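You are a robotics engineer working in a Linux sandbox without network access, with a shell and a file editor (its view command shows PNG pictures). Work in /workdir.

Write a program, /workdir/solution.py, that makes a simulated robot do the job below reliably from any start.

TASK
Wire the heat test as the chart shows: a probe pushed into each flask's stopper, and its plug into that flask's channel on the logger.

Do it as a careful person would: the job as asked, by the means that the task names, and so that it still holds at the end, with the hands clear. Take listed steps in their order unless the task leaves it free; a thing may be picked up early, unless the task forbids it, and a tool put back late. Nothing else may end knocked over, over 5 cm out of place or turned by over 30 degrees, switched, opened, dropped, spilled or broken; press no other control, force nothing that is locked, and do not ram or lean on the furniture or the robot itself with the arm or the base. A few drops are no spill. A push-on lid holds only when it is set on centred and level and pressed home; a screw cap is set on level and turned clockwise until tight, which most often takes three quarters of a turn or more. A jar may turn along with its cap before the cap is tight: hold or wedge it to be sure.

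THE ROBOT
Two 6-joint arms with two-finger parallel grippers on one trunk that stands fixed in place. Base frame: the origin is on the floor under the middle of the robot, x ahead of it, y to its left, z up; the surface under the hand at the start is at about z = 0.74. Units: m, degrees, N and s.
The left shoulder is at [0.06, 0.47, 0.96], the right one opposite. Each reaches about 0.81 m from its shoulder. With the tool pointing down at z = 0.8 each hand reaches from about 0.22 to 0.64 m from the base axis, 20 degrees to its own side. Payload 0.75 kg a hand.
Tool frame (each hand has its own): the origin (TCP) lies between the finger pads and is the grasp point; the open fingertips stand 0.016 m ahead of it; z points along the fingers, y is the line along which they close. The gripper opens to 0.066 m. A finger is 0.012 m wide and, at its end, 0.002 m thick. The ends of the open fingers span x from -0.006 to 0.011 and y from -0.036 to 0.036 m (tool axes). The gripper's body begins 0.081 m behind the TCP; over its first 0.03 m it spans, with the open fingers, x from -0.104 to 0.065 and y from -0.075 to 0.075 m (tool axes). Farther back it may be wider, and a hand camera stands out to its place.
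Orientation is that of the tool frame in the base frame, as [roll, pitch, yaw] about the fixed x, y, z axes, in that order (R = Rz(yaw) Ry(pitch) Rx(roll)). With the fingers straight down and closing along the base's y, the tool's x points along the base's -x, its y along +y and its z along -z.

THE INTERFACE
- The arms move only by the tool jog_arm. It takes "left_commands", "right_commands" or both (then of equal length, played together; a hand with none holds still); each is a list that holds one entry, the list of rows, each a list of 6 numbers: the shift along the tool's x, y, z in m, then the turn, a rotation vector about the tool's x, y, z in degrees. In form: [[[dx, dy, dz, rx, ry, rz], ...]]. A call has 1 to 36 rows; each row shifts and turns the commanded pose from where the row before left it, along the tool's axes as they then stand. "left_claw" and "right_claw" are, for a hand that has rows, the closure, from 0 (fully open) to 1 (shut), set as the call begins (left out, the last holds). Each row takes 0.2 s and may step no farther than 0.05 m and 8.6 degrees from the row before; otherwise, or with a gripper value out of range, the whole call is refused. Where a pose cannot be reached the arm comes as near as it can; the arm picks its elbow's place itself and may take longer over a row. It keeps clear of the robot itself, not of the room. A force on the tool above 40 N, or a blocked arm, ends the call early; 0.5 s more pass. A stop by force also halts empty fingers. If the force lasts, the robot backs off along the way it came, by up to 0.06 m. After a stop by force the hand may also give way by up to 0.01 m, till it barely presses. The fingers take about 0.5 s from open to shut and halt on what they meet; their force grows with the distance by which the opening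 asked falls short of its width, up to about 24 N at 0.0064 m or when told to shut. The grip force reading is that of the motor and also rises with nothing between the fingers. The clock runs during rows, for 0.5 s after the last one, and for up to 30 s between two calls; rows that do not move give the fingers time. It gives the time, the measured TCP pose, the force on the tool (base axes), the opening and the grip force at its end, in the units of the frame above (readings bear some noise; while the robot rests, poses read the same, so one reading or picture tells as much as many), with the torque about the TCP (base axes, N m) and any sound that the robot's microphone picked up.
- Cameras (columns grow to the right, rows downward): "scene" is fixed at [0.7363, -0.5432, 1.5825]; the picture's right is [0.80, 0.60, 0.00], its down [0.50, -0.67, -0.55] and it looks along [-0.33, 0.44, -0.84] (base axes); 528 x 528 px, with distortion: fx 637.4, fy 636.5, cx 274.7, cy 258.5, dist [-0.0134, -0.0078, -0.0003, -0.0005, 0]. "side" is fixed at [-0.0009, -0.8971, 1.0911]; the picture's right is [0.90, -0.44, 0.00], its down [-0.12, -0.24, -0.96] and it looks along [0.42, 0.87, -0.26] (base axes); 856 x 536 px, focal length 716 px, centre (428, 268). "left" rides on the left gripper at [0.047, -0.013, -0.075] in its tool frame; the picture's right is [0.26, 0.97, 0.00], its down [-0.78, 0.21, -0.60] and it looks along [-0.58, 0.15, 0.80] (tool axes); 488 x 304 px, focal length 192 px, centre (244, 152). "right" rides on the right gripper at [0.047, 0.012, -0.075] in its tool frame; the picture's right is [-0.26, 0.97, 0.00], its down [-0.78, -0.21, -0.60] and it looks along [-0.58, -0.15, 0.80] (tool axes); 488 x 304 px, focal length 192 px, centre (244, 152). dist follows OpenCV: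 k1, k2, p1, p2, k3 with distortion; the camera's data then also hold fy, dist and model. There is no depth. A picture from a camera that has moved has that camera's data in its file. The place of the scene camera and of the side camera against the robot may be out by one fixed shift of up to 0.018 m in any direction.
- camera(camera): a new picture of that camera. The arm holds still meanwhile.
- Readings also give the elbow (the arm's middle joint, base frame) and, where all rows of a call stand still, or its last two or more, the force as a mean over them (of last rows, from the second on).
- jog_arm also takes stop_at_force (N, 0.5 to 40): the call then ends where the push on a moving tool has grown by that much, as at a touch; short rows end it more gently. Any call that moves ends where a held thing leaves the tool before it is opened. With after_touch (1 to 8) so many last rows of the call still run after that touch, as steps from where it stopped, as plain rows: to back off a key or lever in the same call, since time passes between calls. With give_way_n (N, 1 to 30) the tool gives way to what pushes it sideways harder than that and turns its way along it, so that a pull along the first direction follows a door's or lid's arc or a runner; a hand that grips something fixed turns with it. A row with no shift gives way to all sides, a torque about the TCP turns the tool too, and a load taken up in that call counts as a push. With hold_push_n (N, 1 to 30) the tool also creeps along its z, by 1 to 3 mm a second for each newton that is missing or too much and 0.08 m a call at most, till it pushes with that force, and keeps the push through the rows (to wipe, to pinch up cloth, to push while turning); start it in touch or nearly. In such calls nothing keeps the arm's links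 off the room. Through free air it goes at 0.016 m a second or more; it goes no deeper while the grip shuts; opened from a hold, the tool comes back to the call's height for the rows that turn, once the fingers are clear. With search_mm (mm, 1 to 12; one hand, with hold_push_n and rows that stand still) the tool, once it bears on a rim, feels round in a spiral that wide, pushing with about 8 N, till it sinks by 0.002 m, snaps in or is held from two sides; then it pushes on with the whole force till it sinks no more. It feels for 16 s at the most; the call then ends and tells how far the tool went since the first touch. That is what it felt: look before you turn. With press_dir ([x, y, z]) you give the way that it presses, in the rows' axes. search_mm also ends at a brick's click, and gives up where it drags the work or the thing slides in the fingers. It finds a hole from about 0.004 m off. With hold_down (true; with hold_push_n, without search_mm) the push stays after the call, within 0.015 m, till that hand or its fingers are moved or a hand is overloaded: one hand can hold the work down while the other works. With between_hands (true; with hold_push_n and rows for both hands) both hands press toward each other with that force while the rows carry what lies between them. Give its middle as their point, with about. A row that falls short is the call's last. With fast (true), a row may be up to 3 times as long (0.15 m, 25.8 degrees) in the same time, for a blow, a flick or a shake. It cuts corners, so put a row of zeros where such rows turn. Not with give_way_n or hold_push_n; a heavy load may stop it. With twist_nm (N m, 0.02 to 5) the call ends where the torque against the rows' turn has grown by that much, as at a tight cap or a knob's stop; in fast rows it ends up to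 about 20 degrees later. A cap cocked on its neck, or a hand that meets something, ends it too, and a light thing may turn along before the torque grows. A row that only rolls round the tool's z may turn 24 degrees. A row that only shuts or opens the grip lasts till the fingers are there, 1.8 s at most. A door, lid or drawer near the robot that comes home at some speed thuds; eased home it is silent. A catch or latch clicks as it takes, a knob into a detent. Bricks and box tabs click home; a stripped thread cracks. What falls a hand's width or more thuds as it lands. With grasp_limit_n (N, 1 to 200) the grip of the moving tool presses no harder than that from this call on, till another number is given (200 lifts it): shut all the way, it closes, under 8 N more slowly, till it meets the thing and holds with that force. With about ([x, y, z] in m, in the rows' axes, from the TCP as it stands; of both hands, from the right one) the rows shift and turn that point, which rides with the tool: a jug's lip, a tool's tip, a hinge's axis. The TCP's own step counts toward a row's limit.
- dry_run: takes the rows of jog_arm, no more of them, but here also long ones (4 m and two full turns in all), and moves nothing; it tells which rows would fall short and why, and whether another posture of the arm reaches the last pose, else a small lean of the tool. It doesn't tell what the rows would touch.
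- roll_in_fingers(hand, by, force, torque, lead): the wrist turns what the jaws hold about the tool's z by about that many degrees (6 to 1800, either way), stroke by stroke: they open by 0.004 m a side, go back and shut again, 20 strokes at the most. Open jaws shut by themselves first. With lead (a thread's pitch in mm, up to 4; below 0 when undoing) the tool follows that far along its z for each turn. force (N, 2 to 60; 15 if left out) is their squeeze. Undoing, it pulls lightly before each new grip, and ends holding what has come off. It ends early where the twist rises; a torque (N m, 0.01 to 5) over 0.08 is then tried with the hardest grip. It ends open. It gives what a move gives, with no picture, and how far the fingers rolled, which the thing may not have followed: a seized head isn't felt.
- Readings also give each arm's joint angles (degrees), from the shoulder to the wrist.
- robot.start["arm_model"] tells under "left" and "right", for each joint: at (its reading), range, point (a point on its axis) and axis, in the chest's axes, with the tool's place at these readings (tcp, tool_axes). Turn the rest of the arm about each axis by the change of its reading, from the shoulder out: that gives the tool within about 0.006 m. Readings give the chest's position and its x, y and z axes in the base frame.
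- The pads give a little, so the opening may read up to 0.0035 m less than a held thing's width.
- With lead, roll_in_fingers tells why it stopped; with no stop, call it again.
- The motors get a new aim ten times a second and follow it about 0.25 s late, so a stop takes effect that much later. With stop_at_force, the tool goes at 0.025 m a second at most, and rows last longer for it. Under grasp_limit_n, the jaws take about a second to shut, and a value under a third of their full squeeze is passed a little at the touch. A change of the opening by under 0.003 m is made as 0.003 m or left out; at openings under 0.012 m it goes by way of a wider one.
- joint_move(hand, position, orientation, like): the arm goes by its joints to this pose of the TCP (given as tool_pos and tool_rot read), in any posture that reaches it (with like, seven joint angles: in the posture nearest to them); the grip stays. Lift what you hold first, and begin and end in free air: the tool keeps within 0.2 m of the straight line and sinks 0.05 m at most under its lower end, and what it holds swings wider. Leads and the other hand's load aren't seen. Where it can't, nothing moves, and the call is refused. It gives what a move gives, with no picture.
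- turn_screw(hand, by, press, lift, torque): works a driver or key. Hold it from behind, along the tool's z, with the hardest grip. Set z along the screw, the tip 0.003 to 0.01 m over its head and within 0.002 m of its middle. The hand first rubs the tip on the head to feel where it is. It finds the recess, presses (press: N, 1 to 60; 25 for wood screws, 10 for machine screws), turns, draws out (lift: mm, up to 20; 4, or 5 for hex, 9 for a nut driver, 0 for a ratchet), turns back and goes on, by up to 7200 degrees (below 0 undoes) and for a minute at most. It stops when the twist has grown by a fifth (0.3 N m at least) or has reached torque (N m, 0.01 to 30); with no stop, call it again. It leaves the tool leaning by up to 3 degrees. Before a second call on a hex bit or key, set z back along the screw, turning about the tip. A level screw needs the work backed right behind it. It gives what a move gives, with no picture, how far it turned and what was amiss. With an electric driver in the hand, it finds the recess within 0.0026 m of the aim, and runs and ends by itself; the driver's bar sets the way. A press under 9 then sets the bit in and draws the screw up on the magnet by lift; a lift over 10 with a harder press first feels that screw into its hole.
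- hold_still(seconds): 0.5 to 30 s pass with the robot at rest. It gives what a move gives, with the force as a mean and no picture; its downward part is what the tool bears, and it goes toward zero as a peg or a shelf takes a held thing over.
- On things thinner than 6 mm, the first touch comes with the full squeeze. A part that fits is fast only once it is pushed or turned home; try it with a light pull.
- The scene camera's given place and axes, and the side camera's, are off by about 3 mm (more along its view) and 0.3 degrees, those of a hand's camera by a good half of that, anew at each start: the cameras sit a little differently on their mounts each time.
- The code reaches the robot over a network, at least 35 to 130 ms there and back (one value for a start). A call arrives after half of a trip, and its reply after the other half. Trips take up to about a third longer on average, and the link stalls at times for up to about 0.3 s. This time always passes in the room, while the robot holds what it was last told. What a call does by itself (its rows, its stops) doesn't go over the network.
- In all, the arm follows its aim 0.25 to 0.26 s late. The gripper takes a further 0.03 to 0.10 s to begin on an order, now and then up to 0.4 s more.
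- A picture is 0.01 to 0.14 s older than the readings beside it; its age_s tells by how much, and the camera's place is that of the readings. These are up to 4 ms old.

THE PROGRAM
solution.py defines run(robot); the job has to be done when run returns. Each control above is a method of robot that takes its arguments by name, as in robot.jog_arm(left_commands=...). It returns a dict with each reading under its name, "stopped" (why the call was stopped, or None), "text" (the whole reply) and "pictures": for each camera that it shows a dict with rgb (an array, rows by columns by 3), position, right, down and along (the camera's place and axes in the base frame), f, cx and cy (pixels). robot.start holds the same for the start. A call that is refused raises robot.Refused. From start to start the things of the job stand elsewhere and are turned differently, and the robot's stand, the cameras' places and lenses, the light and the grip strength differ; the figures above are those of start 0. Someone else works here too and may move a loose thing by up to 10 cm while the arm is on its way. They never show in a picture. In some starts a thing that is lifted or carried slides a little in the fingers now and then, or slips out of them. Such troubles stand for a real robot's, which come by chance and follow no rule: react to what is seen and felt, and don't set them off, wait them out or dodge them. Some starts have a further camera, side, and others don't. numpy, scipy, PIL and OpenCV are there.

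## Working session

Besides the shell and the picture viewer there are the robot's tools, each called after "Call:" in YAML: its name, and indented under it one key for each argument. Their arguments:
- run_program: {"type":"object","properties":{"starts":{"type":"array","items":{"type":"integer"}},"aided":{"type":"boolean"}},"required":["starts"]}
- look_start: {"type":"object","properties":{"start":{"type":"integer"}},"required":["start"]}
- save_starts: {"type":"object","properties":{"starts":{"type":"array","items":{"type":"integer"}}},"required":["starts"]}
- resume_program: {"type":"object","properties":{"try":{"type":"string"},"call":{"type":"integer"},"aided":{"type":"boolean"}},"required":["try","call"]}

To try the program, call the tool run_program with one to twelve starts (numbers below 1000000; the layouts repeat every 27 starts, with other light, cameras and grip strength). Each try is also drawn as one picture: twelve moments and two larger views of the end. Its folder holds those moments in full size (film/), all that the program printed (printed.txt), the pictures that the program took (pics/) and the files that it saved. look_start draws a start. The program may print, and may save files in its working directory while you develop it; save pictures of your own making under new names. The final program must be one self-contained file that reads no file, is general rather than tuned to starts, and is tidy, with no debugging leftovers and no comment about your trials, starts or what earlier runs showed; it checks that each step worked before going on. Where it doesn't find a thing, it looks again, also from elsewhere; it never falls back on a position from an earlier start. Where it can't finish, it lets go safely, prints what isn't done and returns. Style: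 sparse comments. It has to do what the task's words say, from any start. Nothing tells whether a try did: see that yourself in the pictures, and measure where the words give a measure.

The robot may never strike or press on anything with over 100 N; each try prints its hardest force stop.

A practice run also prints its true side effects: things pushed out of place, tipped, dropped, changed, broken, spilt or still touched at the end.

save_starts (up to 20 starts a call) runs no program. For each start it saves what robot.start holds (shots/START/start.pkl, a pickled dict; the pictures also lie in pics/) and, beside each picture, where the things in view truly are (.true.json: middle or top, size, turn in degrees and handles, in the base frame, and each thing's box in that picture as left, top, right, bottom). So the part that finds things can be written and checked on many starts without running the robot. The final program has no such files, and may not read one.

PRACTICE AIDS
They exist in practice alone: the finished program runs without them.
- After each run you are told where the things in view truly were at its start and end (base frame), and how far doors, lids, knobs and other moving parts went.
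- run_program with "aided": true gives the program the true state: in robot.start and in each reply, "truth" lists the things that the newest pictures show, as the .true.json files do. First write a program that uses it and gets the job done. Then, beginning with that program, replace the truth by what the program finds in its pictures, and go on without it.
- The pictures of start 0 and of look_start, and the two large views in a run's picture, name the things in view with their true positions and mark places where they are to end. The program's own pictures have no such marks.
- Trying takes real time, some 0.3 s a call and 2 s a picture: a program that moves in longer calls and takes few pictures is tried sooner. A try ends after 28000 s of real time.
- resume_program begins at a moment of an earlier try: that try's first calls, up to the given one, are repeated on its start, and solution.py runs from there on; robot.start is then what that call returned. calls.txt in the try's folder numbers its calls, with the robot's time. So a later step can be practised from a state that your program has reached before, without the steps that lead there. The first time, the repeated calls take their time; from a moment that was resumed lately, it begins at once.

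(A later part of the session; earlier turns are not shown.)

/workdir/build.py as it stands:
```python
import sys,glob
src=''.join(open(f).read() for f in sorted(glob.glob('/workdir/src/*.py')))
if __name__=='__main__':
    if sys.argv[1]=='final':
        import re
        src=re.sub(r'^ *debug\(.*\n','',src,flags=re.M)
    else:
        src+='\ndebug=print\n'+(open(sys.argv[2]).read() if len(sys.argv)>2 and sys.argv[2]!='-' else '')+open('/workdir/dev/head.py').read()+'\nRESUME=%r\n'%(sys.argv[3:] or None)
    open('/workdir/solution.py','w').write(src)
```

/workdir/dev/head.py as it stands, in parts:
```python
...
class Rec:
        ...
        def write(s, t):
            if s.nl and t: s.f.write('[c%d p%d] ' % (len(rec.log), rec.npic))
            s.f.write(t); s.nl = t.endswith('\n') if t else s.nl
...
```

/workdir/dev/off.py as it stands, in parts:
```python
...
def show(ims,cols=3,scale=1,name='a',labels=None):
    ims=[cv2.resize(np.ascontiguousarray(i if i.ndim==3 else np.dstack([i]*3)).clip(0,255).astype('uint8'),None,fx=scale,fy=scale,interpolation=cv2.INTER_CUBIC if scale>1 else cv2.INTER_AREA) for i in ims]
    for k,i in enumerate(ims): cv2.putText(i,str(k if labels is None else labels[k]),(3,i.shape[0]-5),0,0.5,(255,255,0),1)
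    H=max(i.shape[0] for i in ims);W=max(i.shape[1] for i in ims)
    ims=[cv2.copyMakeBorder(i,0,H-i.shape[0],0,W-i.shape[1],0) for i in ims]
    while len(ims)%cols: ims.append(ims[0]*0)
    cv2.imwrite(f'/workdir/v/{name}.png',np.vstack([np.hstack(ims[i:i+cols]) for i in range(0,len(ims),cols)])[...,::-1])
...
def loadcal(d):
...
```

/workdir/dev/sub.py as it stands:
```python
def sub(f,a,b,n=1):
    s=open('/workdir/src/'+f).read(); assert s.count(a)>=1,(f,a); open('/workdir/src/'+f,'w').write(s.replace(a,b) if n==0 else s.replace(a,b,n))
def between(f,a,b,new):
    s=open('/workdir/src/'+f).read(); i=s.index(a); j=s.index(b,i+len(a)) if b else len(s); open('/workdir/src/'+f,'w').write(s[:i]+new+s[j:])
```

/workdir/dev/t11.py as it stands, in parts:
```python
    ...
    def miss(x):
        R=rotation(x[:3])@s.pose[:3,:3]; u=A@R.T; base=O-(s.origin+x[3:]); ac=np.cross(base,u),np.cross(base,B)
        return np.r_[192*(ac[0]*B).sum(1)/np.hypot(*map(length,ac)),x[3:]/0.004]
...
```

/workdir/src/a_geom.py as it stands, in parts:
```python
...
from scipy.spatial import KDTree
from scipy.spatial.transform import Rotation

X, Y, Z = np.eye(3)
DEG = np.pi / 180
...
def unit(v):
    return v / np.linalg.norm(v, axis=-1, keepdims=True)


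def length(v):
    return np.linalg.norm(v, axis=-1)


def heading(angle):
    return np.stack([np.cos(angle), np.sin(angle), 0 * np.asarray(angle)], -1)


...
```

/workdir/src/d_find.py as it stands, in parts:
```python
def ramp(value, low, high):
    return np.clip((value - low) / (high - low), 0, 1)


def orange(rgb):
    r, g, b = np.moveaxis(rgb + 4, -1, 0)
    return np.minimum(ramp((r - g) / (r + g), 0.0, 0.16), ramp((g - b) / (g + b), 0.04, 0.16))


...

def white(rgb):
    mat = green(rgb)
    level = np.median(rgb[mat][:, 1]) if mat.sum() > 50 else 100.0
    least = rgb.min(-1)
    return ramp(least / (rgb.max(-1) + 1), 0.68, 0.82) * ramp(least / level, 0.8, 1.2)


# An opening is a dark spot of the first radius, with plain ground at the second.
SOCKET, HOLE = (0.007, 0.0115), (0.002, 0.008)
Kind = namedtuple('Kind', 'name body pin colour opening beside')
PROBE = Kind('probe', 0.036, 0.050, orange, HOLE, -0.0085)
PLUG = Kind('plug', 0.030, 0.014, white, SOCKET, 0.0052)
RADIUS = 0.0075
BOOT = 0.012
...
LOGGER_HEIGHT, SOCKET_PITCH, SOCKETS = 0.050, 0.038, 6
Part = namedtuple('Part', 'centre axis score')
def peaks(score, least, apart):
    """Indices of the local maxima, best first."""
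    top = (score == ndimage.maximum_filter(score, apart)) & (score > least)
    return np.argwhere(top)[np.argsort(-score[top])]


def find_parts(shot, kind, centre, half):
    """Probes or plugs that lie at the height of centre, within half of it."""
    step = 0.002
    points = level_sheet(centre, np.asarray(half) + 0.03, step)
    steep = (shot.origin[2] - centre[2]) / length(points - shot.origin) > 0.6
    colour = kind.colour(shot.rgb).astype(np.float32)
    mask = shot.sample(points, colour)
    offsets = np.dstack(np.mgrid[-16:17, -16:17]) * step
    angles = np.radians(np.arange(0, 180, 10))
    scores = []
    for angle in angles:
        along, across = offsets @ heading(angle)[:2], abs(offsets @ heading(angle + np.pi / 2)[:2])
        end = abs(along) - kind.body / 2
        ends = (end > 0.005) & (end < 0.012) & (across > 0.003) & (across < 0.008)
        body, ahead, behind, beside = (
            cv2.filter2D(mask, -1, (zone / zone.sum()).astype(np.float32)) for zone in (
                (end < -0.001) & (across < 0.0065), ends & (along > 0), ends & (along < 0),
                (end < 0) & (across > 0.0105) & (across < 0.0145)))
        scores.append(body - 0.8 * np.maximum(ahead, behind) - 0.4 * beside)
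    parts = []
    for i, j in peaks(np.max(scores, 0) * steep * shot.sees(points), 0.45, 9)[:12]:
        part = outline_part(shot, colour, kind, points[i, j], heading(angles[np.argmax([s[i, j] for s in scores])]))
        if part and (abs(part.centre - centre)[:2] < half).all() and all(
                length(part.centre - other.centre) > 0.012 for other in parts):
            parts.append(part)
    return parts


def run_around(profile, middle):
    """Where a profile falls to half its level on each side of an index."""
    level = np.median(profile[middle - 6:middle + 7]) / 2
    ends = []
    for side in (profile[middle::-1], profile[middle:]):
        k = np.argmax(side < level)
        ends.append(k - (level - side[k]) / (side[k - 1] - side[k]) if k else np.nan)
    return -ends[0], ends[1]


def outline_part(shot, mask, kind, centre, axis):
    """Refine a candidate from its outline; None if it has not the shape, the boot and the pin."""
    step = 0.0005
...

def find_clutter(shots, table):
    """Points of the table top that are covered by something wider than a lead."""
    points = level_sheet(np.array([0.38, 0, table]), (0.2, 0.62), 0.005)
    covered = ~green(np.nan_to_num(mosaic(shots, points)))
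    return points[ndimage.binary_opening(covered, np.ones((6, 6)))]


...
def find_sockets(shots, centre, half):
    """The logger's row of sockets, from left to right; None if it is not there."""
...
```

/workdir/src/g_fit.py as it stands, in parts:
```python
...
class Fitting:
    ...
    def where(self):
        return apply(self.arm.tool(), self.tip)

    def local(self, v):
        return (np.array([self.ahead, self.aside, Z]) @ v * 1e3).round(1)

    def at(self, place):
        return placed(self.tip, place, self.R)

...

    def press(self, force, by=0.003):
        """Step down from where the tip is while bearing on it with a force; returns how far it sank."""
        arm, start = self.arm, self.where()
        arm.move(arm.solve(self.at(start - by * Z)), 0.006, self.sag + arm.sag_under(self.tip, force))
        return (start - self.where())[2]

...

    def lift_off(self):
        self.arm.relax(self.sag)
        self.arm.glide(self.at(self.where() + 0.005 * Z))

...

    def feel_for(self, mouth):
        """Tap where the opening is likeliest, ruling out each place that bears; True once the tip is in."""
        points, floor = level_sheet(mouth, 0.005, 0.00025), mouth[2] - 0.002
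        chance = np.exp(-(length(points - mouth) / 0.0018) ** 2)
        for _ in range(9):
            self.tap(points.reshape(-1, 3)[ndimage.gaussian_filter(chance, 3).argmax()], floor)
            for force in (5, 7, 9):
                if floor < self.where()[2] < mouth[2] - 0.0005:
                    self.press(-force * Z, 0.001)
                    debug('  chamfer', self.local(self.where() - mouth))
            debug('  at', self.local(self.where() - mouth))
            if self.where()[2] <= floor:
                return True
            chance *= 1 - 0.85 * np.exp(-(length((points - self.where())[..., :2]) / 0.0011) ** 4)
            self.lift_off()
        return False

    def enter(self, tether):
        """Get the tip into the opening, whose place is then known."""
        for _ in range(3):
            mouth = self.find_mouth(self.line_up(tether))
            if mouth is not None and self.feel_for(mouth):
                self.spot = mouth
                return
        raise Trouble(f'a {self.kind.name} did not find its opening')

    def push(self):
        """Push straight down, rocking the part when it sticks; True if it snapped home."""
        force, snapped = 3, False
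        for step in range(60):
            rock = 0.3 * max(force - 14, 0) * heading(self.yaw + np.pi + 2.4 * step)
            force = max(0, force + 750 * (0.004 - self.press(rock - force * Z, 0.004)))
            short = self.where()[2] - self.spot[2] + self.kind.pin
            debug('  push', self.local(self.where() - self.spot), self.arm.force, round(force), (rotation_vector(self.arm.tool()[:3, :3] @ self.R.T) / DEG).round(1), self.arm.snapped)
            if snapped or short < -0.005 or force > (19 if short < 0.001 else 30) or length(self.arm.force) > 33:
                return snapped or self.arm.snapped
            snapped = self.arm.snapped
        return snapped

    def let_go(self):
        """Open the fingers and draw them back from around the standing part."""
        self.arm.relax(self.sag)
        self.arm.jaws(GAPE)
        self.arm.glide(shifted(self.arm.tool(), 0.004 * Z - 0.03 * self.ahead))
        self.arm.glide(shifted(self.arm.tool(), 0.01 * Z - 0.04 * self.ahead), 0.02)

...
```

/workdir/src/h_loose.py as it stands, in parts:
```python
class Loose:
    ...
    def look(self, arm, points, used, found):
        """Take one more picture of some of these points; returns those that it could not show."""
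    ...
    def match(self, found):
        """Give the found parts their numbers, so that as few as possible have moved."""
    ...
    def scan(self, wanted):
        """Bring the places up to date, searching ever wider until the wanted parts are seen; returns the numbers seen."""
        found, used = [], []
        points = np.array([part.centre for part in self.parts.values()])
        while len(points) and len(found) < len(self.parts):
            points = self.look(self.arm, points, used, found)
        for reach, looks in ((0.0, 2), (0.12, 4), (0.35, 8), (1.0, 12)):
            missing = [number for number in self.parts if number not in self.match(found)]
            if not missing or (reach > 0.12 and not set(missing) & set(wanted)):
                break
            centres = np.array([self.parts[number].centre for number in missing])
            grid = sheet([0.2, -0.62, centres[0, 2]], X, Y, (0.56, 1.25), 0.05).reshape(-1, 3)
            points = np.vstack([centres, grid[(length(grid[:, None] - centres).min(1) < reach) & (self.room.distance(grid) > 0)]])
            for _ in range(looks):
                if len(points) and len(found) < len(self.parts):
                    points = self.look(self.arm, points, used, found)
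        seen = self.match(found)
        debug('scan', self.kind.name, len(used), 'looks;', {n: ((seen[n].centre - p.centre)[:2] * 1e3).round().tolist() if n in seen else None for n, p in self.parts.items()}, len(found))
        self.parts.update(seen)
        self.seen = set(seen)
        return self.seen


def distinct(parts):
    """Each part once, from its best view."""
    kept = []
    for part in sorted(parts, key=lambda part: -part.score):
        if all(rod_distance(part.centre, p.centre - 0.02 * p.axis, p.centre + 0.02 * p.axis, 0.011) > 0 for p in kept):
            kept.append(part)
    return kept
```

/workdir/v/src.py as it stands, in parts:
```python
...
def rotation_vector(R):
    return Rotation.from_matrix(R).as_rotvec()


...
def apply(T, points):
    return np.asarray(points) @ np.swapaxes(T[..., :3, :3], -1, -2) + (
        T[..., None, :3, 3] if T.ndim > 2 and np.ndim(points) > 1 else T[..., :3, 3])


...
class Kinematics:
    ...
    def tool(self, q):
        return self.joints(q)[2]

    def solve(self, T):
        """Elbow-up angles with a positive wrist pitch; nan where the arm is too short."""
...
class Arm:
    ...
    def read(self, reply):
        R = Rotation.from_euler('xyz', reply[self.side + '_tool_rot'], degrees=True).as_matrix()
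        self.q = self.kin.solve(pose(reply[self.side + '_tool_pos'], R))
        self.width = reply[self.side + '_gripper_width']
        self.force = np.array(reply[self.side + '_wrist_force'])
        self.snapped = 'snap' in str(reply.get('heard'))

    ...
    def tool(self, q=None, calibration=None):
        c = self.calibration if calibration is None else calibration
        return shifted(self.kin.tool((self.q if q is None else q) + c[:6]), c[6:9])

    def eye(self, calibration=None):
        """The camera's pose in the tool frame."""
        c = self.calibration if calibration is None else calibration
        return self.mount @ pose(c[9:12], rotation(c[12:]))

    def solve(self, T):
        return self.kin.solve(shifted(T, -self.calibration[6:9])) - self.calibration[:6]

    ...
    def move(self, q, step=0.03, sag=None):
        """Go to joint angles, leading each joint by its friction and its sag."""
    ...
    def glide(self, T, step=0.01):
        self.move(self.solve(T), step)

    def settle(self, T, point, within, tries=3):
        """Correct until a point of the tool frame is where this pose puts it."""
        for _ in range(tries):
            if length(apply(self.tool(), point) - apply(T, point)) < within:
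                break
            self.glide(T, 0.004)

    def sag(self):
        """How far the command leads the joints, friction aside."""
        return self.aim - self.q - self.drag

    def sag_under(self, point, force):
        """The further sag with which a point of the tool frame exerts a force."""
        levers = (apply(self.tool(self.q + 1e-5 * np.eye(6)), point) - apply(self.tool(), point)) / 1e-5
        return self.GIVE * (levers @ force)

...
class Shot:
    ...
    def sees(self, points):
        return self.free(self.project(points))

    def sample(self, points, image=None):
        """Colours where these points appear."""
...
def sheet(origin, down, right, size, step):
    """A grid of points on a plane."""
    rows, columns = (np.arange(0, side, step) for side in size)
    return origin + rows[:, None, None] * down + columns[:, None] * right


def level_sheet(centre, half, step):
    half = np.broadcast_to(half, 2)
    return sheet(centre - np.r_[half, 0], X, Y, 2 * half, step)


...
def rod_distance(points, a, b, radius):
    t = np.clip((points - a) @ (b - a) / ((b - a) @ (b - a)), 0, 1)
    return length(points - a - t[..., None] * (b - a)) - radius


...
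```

View /workdir/v/a.png

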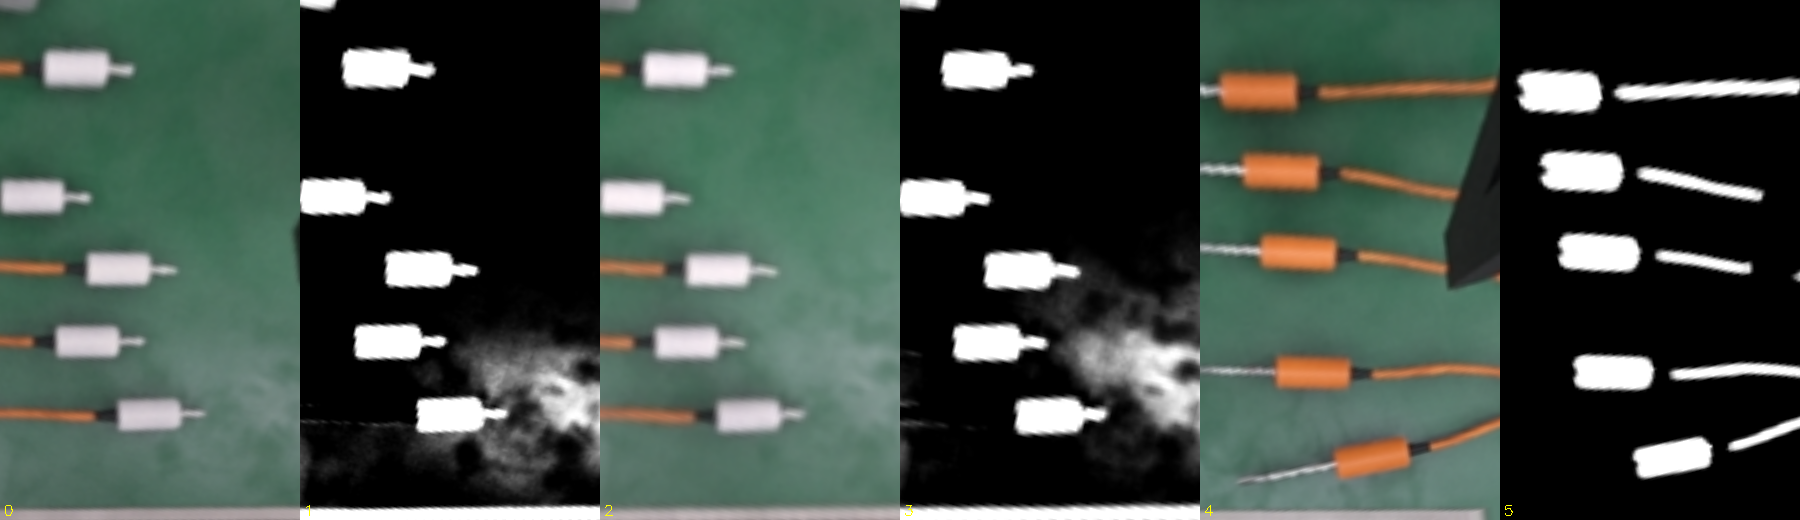

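```bash
cd /workdir && cp src/d_find.py v/d_find_old.py && python3 - <<'E'
exec(open('dev/sub.py').read())
between('d_find.py',"def white(rgb):","# An opening","""def redness(rgb):
    return np.log((rgb[..., 0] + 15) / (rgb[..., 1] + 15))


def paleness(rgb):
    return np.log(np.maximum(rgb.min(-1), 40) + 15)


""")
sub('d_find.py',"name body pin colour opening","name body pin tone opening")
sub('d_find.py',"0.050, orange,","0.050, redness,")
sub('d_find.py',"0.014, white,","0.014, paleness,")
between('d_find.py',"def find_parts(","def find_clutter(",'''def find_parts(shot, kind, centre, half):
    """Probes or plugs that lie at the height of centre, within half of it."""
    step = 0.002
    points = level_sheet(centre, np.asarray(half) + 0.03, step)
    steep = (shot.origin[2] - centre[2]) / length(points - shot.origin) > 0.6
    tone = kind.tone(shot.sample(points))
    cable = ndimage.maximum_filter(orange(shot.sample(points)), 29) > 0.2
    offsets = np.dstack(np.mgrid[-16:17, -16:17]) * step
    angles = np.radians(np.arange(0, 180, 10))
    scores = []
    for angle in angles:
        along, across = offsets @ heading(angle)[:2], offsets @ heading(angle + np.pi / 2)[:2]
        end = abs(along) - kind.body / 2
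        ends, flanks = (abs(end - 0.008) < 0.0035) & (abs(across) < 0.008), (end < 0) & (abs(abs(across) - 0.0125) < 0.002)
        body, *around = (cv2.filter2D(tone, -1, (zone / zone.sum()).astype(np.float32)) for zone in (
            (end < -0.001) & (abs(across) < 0.0065), ends & (along > 0), ends & (along < 0),
            flanks & (across > 0), flanks & (across < 0)))
        scores.append(body - np.sort(around, 0)[2:].mean(0))
    parts = []
    for i, j in peaks(np.max(scores, 0) * steep * cable * shot.sees(points), 0.12, 9)[:20]:
        part = fit_part(shot, kind, points[i, j], angles[np.argmax([score[i, j] for score in scores])])
        if part and (abs(part.centre - centre)[:2] < half).all():
            parts.append(part)
    return distinct(parts)


def silhouettes(shot, points, centre, axis, rods):
    """How much of each point of a level plane is hidden by each rod (middle, half length, radius) on an axis."""
    frame = np.array([axis, np.cross(Z, axis)])
    along, across = frame @ (points - centre).T
    sight = shot.origin - points
    lean, roll = frame @ (sight / sight[:, 2:]).T
    narrow = 1 / np.hypot(1, roll)
    blur = 0.0003 + 0.4 * length(shot.origin - centre) / shot.f
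    covers = []
    for middle, half, radius in rods:
        cap = abs(lean) * narrow * np.sqrt(np.maximum(radius ** 2 - (across * narrow) ** 2, 0))
        beyond = abs(along - lean * roll * across * narrow ** 2 - middle) - half - cap
        covers.append(expit(-beyond / blur) * expit((radius - abs(across) * narrow) / blur))
    return covers


def fit_part(shot, kind, centre, angle):
    """Fit a part's outline to a candidate; None if it has not the shape, the colour, the boot and the cable."""
    half = kind.body / 2
    rods = (0, half, RADIUS), (-half - 0.006, 0.006, 0.003), (half + 0.006, 0.006, 0.003)

    def shapes(x):
        body, *stubs = silhouettes(shot, points, centre + [x[0], x[1], 0], heading(angle + x[2]), rods)
        stubs = [stub * (1 - body) for stub in stubs]
        return np.column_stack([body, *stubs, 1 - body - sum(stubs)])

    def misses(x):
        cover = shapes(x)
        return tone - cover @ np.linalg.solve(cover.T @ cover + 1e-6 * np.eye(4), cover.T @ tone)

    for _ in range(2):
        axis, side = heading(angle), heading(angle + np.pi / 2)
        points = sheet(centre - (half + 0.012) * axis - 0.013 * side, axis, side, (2 * half + 0.0245, 0.0265), 0.001)
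        points = points[shot.sees(points)]
        if len(points) < 900:
            return None
        rgb = shot.sample(points)
        tone = kind.tone(rgb)
        x = least_squares(misses, np.zeros(3), x_scale=[0.001, 0.001, 0.05], method='lm', max_nfev=30).x
        fit, (body, *stubs, ground) = 1 - misses(x).var() / tone.var(), np.linalg.lstsq(shapes(x), rgb, None)[0].clip(1)
        if fit < 0.5 or length(x[:2]) > 0.01:
            return None
        centre, angle = centre + [x[0], x[1], 0], angle + x[2]
    axis, side = heading(angle), heading(angle + np.pi / 2)
    if not shot.sees(centre + np.outer([-1, 0, 1], axis) * (half + 0.003)).all():
        return None
    cables = [orange(shot.sample(sheet(centre + way * (half + BOOT + 0.002) - 0.006 * side, way, side, (0.01, 0.0125), 0.001)))
              for way in (-axis, axis)]
    boots = [ramp(stub.max() / body.max(), 0.7, 0.3) * cable.max(1).mean() for stub, cable in zip(stubs, cables)]
    coloured = orange(body) > 0.7 if kind is PROBE else body.min() > 0.72 * body.max()
    debug_fit(locals())
    if not coloured or kind.tone(body) < kind.tone(ground) + 0.2 or fit < 0.65 or max(boots) < 0.15:
        return None
    return Part(centre, axis * np.sign(boots[0] - boots[1]), fit ** 3 * min(np.ptp(boots), 0.4) / length(centre - shot.origin))


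def distinct(parts):
    """Each part once, from its best view."""
    kept = []
    for part in sorted(parts, key=lambda part: -part.score):
        if all(rod_distance(part.centre, p.centre - 0.02 * p.axis, p.centre + 0.02 * p.axis, 0.011) > 0 for p in kept):
            kept.append(part)
    return kept


''')
between('h_loose.py',"\n\ndef distinct(",None,"")
sub('a_geom.py',"import Rotation\n","import Rotation\nfrom scipy.special import expit\n")
E
cat > dev/t16.py <<'E'
# detector against truth
exec(open('/workdir/dev/off.py').read())
LOG=[]
def debug_fit(l): LOG.append({k:l[k] for k in('centre','fit','body','stubs','ground','boots','coloured')})
debug=lambda *a:None
res=[];miss=[];false=[]
for d in sys.argv[1:]:
    r,arms,shots=loadcal(d)
    so=find_sockets(shots[:26], np.array([0.52, -0.08, 0.74 + LOGGER_HEIGHT]), (0.17, 0.42)); tz=np.median(so[:,2])-0.05
    t0=time.time(); E=[]; n=m=f=0
    for k,s in enumerate(shots):
        if s.width<0.02 or not s.truth: continue
        kind=PROBE if s.arm.side=='left' else PLUG
        T=[t for t in s.truth if t['name']==('temperature probe' if kind is PROBE else 'logger plug')]
        true=[]
        for t in T:
            ax=heading((t['yaw']+90)*DEG); true.append((np.array(t['centre'])-ax*(kind.pin-BOOT)/2,ax,t.get('tilt',0)>75 and t['centre'][2]<tz+0.02))
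        LOG.clear(); ps=find_parts(s,kind,np.r_[s.origin[:2],tz+RADIUS],0.28)
        for c,ax,lying in true:
            c=np.r_[c[:2],tz+RADIUS]
            if not lying: continue
            hit=[p for p in ps if length(p.centre-c)<0.013 and p.axis@ax>0.9]
            vis=s.sees(c+np.outer([-0.04,-0.02,0,0.025],ax)[:,None]+np.outer([-1,1],np.cross(Z,ax))*0.01).all() and unit(s.origin-c)[2]>0.66 and length(s.origin-c)<0.43 and abs(s.origin-c)[:2].max()<0.27
            if hit: E.append([(hit[0].centre-c)@ax,(hit[0].centre-c)@np.cross(Z,ax),np.cross(ax,hit[0].axis)[2]/DEG*1e-3,hit[0].score*1e-3,s.arm.sign]); n+=1
            elif vis: m+=1; miss.append((d,k,s,c,[l for l in LOG if length(l['centre']-c)<0.013]))
        for p in ps:
            if not any(length((p.centre-c)[:2])<0.013 and p.axis@ax>0.9 for c,ax,_ in true): f+=1; false.append((d,k,s,p.centre,[l for l in LOG if length(l['centre']-p.centre)<0.001],p.score))
    E=np.array(E)
    print(d,'hits',n,'miss',m,'false',f,'%.0fs'%(time.time()-t0),*['| mean %s sd %s minscore %.2f'%((E[E[:,4]==g,:3].mean(0)*1e3).round(1),(E[E[:,4]==g,:3].std(0)*1e3).round(1),E[E[:,4]==g,3].min()*1e3) for g in(1,-1)])
ims=[];lab=[]
for tag,L in(('M',miss[:20]),('F',false[:20])):
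    for e in L:
        ims.append(e[2].sample(level_sheet(e[3],0.05,0.0005))[::-1,::-1]); lab.append('%s%s/%d'%(tag,e[0],e[1]))
        print(lab[-1],[(round(float(l['fit']),2),l['body'].round().tolist(),[int(x.max()) for x in l['stubs']],np.round(l['boots'],2).tolist()) for l in e[4][:1]],np.round(e[5:],2))
if ims: show(ims,8,1,labels=lab)
E
python3 dev/t16.py 19 9:0 9:3 9:10 9:20 10
```

```text
19 hits 173 miss 12 false 15 86s | mean [ 0.6 -0.7  0.3] sd [0.7 0.3 0.3] minscore 0.51 | mean [ 1.   1.9 -0.2] sd [1.1 0.4 0.7] minscore 0.68
9:0 hits 61 miss 0 false 0 28s | mean [-2.9 -2.5 -0.5] sd [0.9 0.7 0.3] minscore 0.55 | mean [ 5.6 -2.7 -1. ] sd [2.5 0.8 0.6] minscore 0.62
9:3 hits 62 miss 0 false 1 39s | mean [-2.4 -7.6 -0.1] sd [0.7 0.5 0.3] minscore 0.44 | mean [ 2.7  2.9 -0.8] sd [0.9 0.6 0.7] minscore 0.44
9:10 hits 47 miss 0 false 0 44s | mean [0.9 7.8 0.7] sd [0.6 0.5 0.2] minscore 0.61 | mean [ 0.2 -2.5  0.2] sd [1.3 0.9 0.6] minscore 0.65
9:20 hits 66 miss 0 false 0 45s | mean [-4.9 -6.6 -0.5] sd [0.9 0.7 0.4] minscore 0.45 | mean [ 4.1  2.7 -0.9] sd [1.6 0.6 0.9] minscore 0.39Traceback (most recent call last):
  File "/workdir/dev/t16.py", line 8, in <module>
    r,arms,shots=loadcal(d)
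                 ~~~~~~~^^^
  File "<string>", line 47, in loadcal
  File "/workdir/v/src.py", line 334, in calibrate
    raise Trouble('no features to calibrate the arms')
Trouble: no features to calibrate the arms
```

View /workdir/v/a.png

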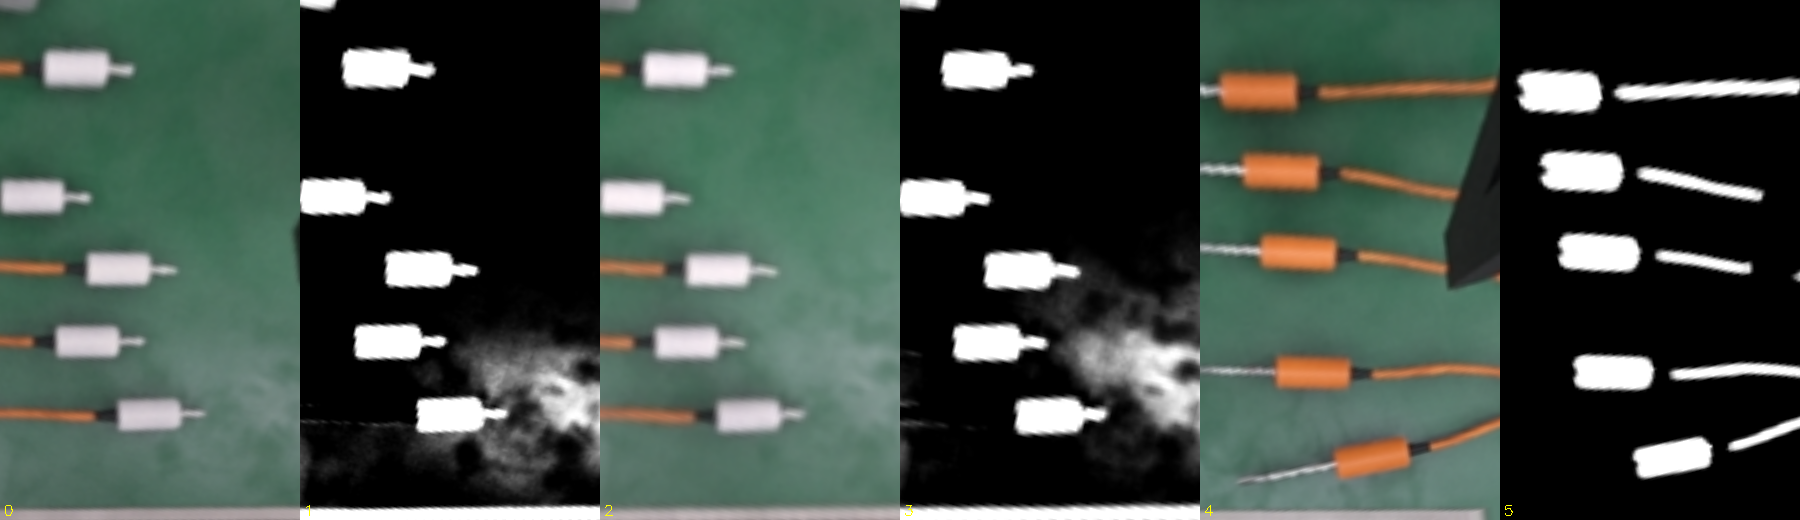

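```bash
cd /workdir && OMP_NUM_THREADS=1 OPENBLAS_NUM_THREADS=1 python3 dev/t16.py 19 9:3
```

```text
19 hits 173 miss 12 false 15 111s | mean [ 0.6 -0.7  0.3] sd [0.7 0.3 0.3] minscore 0.51 | mean [ 1.   1.9 -0.2] sd [1.1 0.4 0.7] minscore 0.68
9:3 hits 62 miss 0 false 1 32s | mean [-2.4 -7.6 -0.1] sd [0.7 0.5 0.3] minscore 0.44 | mean [ 2.7  2.9 -0.8] sd [0.9 0.6 0.7] minscore 0.44
M19/40 [] []
M19/45 [] []
M19/52 [] []
M19/56 [] []
M19/63 [] []
M19/72 [] []
M19/89 [] []
M19/89 [] []
M19/107 [(0.56, [91.0, 116.0, 104.0], [318, 120], [0.0, 0.0])] []
M19/116 [(0.54, [85.0, 111.0, 99.0], [309, 109], [0.0, 0.0])] []
M19/117 [] []
M19/118 [] []
F19/40 [(0.87, [222.0, 124.0, 70.0], [52, 169], [1.0, 0.0])] [0.83]
F19/45 [(0.85, [255.0, 149.0, 85.0], [64, 181], [1.0, 0.0])] [0.76]
F19/52 [(0.86, [242.0, 136.0, 75.0], [57, 179], [1.0, 0.0])] [0.82]
F19/56 [(0.86, [246.0, 139.0, 78.0], [56, 189], [1.0, 0.0])] [0.82]
F19/63 [(0.87, [213.0, 119.0, 67.0], [52, 153], [1.0, 0.0])] [0.83]
F19/72 [(0.86, [238.0, 133.0, 76.0], [55, 178], [1.0, 0.0])] [0.81]
F19/89 [(0.85, [226.0, 126.0, 71.0], [51, 177], [1.0, 0.0])] [0.8]
F19/89 [(0.86, [211.0, 115.0, 64.0], [47, 161], [1.0, 0.0])] [0.76]
F19/90 [(0.96, [188.0, 101.0, 56.0], [23, 113], [1.0, 0.0])] [2.42]
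F19/91 [(0.96, [199.0, 109.0, 61.0], [36, 125], [1.0, 0.0])] [2.93]
F19/98 [(0.86, [236.0, 137.0, 78.0], [43, 124], [1.0, 0.0])] [0.71]
F19/107 [(0.89, [233.0, 133.0, 73.0], [44, 145], [1.0, 0.0])] [0.78]
F19/116 [(0.91, [226.0, 126.0, 67.0], [44, 113], [1.0, 0.0])] [0.98]
F19/117 [(0.94, [202.0, 108.0, 59.0], [26, 130], [1.0, 0.0])] [2.26]
F19/118 [(0.93, [190.0, 101.0, 54.0], [23, 117], [1.0, 0.0])] [2.7]
F9:3/20 [(0.68, [82.0, 80.0, 82.0], [13, 69], [0.42, 0.0])] [0.36]
```

View /workdir/v/a.png

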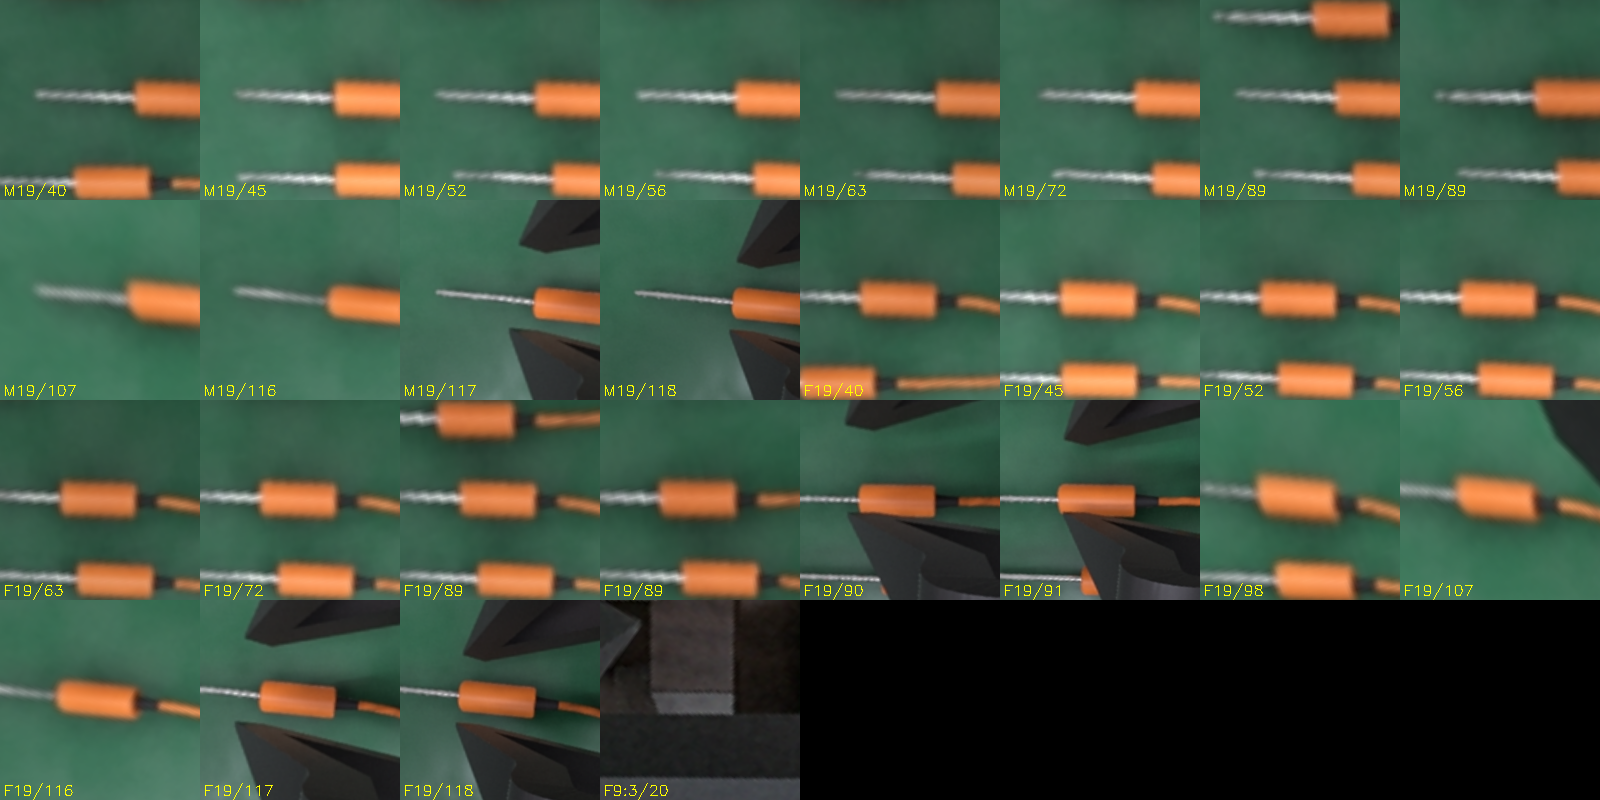

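```bash
cd /workdir && cat > dev/t17.py <<'E'
exec(open('/workdir/dev/off.py').read())
r,arms,shots=loadcal('19')
for c,arm,tip in ((360,arms[1],0.0285),(112,arms[1],0.0285),(426,arms[0],0.0645),(761,arms[0],0.0645)):
    arm.read(r.log[c][2]); q=arm.q; pt=np.array([-0.004,0,0.016])+tip*np.array([.755,0,.656])
    T=arm.tool(); T2=arm.tool(q+1e-5*np.eye(6)); Jp=((apply(T2,pt)-apply(T,pt))/1e-5).T; Jr=np.array([rotation_vector(t[:3,:3]@T[:3,:3].T) for t in T2]).T/1e-5
    rad=unit((apply(T,pt)-arm.kin.shoulder)*[1,1,0]); B=np.array([rad,np.cross(Z,rad),Z]); J=np.vstack([B@Jp,B@Jr])
    K=np.linalg.inv(J@np.diag(arm.GIVE)@J.T); print(c,(q/DEG).round(),'K N/mm full\n',(K[:3,:3]/1e3).round(2),'\n pin-jointed',(np.linalg.inv((J@np.diag(arm.GIVE)@J.T)[:3,:3])/1e3).round(2).tolist())
    dq=np.linalg.solve(J,[0,0,-1,0,0,0]); print(' dq',dq.round(2),'friction wrench',np.linalg.solve(J.T,np.sign(dq)*(abs(dq)>0.3)*arm.FRICTION/arm.GIVE).round(2))
E
python3 dev/t17.py
```

```text
360 [ 43. -45.  97. -84.  38. 127.] K N/mm full
 [[ 7.45  1.69 -0.8 ]
 [ 1.69  2.85  0.16]
 [-0.8   0.16  2.74]] 
 pin-jointed [[3.36, -0.52, -1.92], [-0.52, 0.84, 0.27], [-1.92, 0.27, 1.81]]
 dq [ 0.    2.56 -0.16 -3.13 -0.13  3.94] friction wrench [ 6.27  1.29 -9.49 -1.23 -0.58 -0.68]
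112 [ 51. -30.  67. -71.  29.  97.] K N/mm full
 [[15.49  2.43 -0.55]
 [ 2.43  1.91  0.02]
 [-0.55  0.02  2.17]] 
 pin-jointed [[4.87, -0.4, -2.12], [-0.4, 0.58, 0.16], [-2.12, 0.16, 1.4]]
 dq [ 0.    2.1  -0.27 -3.16 -0.51  3.62] friction wrench [ 8.13  0.23 -8.27 -0.45 -0.5  -0.15]
426 [-50. -48.  63.  52.  48. -71.] K N/mm full
 [[14.58 -2.97  3.08]
 [-2.97  2.26 -0.88]
 [ 3.08 -0.88  2.1 ]] 
 pin-jointed [[2.66, 0.27, -0.82], [0.27, 0.53, -0.12], [-0.82, -0.12, 0.71]]
 dq [ 0.    0.95  1.83  1.89 -1.73 -2.88] friction wrench [-0.59  1.01 -8.33  0.62 -1.86 -0.63]
761 [-27. -71. 101.  63.  34. -82.] K N/mm full
 [[ 7.05 -0.99  1.16]
 [-0.99  3.24 -0.46]
 [ 1.16 -0.46  3.4 ]] 
 pin-jointed [[3.3, 0.48, -1.44], [0.48, 0.76, -0.21], [-1.44, -0.21, 1.28]]
 dq [ 0.    1.65  1.57  4.12 -1.47 -5.02] friction wrench [  1.98   0.91 -10.54   0.48  -1.78  -0.46]
```

```bash
cd /workdir && python3 - <<'E'
exec(open('dev/sub.py').read())
between('d_find.py',"    cables = [orange(","    coloured =",'''    cables = [shot.sample(sheet(centre + way * (half + BOOT + 0.002) - 0.006 * side, way, side, (0.01, 0.0125), 0.001))
              for way in (-axis, axis)]
    cables = [orange(rgb) * ramp((rgb[..., 0] - rgb[..., 2]) / max(body.max(), 150), 0.1, 0.25) for rgb in cables]
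    boots = [ramp(stub.max() / body.max(), 0.7, 0.3) * cable.max(1).mean() for stub, cable in zip(stubs, cables)]
''')
sub('d_find.py',"    debug_fit(locals())\n","")
between('g_fit.py',"    def press(","    def lift_off",'''    def press(self, axis, force, by):
        """Step down while bearing on the tip with a force; returns how far it sank."""
        arm, start = self.arm, self.where()
        T = self.at(np.r_[(start + axis)[:2] / 2, start[2] - by])
        arm.move(arm.solve(T), 0.006, self.sag + arm.sag_under(self.tip, force))
        return (start - self.where())[2]

    def tap(self, place, floor):
        """Let the tip down on a place; True if it goes on to the floor instead of bearing."""
        self.arm.glide(self.at(place + 0.008 * Z))
        self.arm.settle(self.at(place + 0.005 * Z), self.tip, 0.0015, 2)
        self.sag, pressed = self.arm.sag(), 0
        while pressed < (0.005 if self.arm.force[2] > 5 else 0.01) and self.where()[2] > floor:
            height = self.where()[2] - 0.0018
            self.arm.glide(self.at(np.r_[place[:2], height]), 0.004)
            pressed = max(0, pressed + self.where()[2] - height)
        debug('tap', self.local(self.where() - place), self.arm.force)
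        return self.where()[2] <= floor

''')
between('g_fit.py',"    def feel_for(","    def enter(",'''    def feel_for(self, mouth):
        """Tap where the opening is likeliest, ruling out each place that bears; True once the tip is in."""
        spring = 0.025 * self.kind.pin * unit((self.arm.kin.shoulder - mouth) * [1, 1, 0])
        points, floor = level_sheet(mouth, 0.006, 0.00025), mouth[2] - 0.002
        chance = np.exp(-(length(points - mouth - spring) / 0.0018) ** 2)
        for _ in range(9):
            place = points.reshape(-1, 3)[ndimage.gaussian_filter(chance, 3).argmax()]
            self.tap(place, floor)
            for force in (5, 7, 9):
                if floor < self.where()[2] < mouth[2] - 0.0006:
                    self.press(self.where(), -force * Z, 0.001)
                    debug('  chamfer', self.local(self.where() - mouth))
            debug('  aim', self.local(place - mouth), 'at', self.local(self.where() - mouth))
            if self.where()[2] <= floor:
                self.spot = place
                return True
            chance *= 1 - 0.85 * np.exp(-(length((points - (place + self.where()) / 2)[..., :2]) / 0.0011) ** 4)
            self.lift_off()
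        return False

''')
sub('g_fit.py',"                self.spot = mouth\n","")
between('g_fit.py',"    def push(","    def let_go(",'''    def push(self):
        """Push straight down, rocking the part when it sticks; True if it snapped home."""
        force, sunk, snapped = 3, 0.002, False
        for step in range(70):
            rock = 0.4 * max(force - 7, 0) * heading(self.yaw + np.pi + 2.4 * step)
            sunk = self.press(self.spot, rock - force * Z, np.clip(1.5 * sunk, 0.001, 0.005))
            force = max(0, force + 3 - 1200 * sunk)
            short = self.where()[2] - self.spot[2] + self.kind.pin
            debug('  push', self.local(self.where() - self.spot), self.arm.force, round(force), (rotation_vector(self.arm.tool()[:3, :3] @ self.R.T) / DEG).round(1), self.arm.snapped)
            if snapped or short < -0.005 or force > (17 if short < 0.001 else 27) or length(self.arm.force) > 32:
                break
            snapped = self.arm.snapped
        return snapped or self.arm.snapped

''')
between('h_loose.py',"        for reach, looks in","            missing =",'''        moved = [(self.parts[n].centre, part.centre) for n, part in self.match(found).items()]
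        moved = [old for old, new in moved if length(new - old) > 0.05]
        if moved:
            self.look(self.arm, np.array(moved), used, found)
        for reach, looks in ((0.0, 2), (0.12, 4), (0.35, 8), (1.0, 12)):
''')
s=open('dev/t16.py').read()
s=s.replace("ax=heading((t['yaw']+90)*DEG); true","ax=heading((t['yaw']+90)*DEG); ax=ax*np.sign(ax[1])*s.arm.sign; true")
open('dev/t16.py','w').write(s)
E
python3 build.py dev
```

```text
(no output)
```

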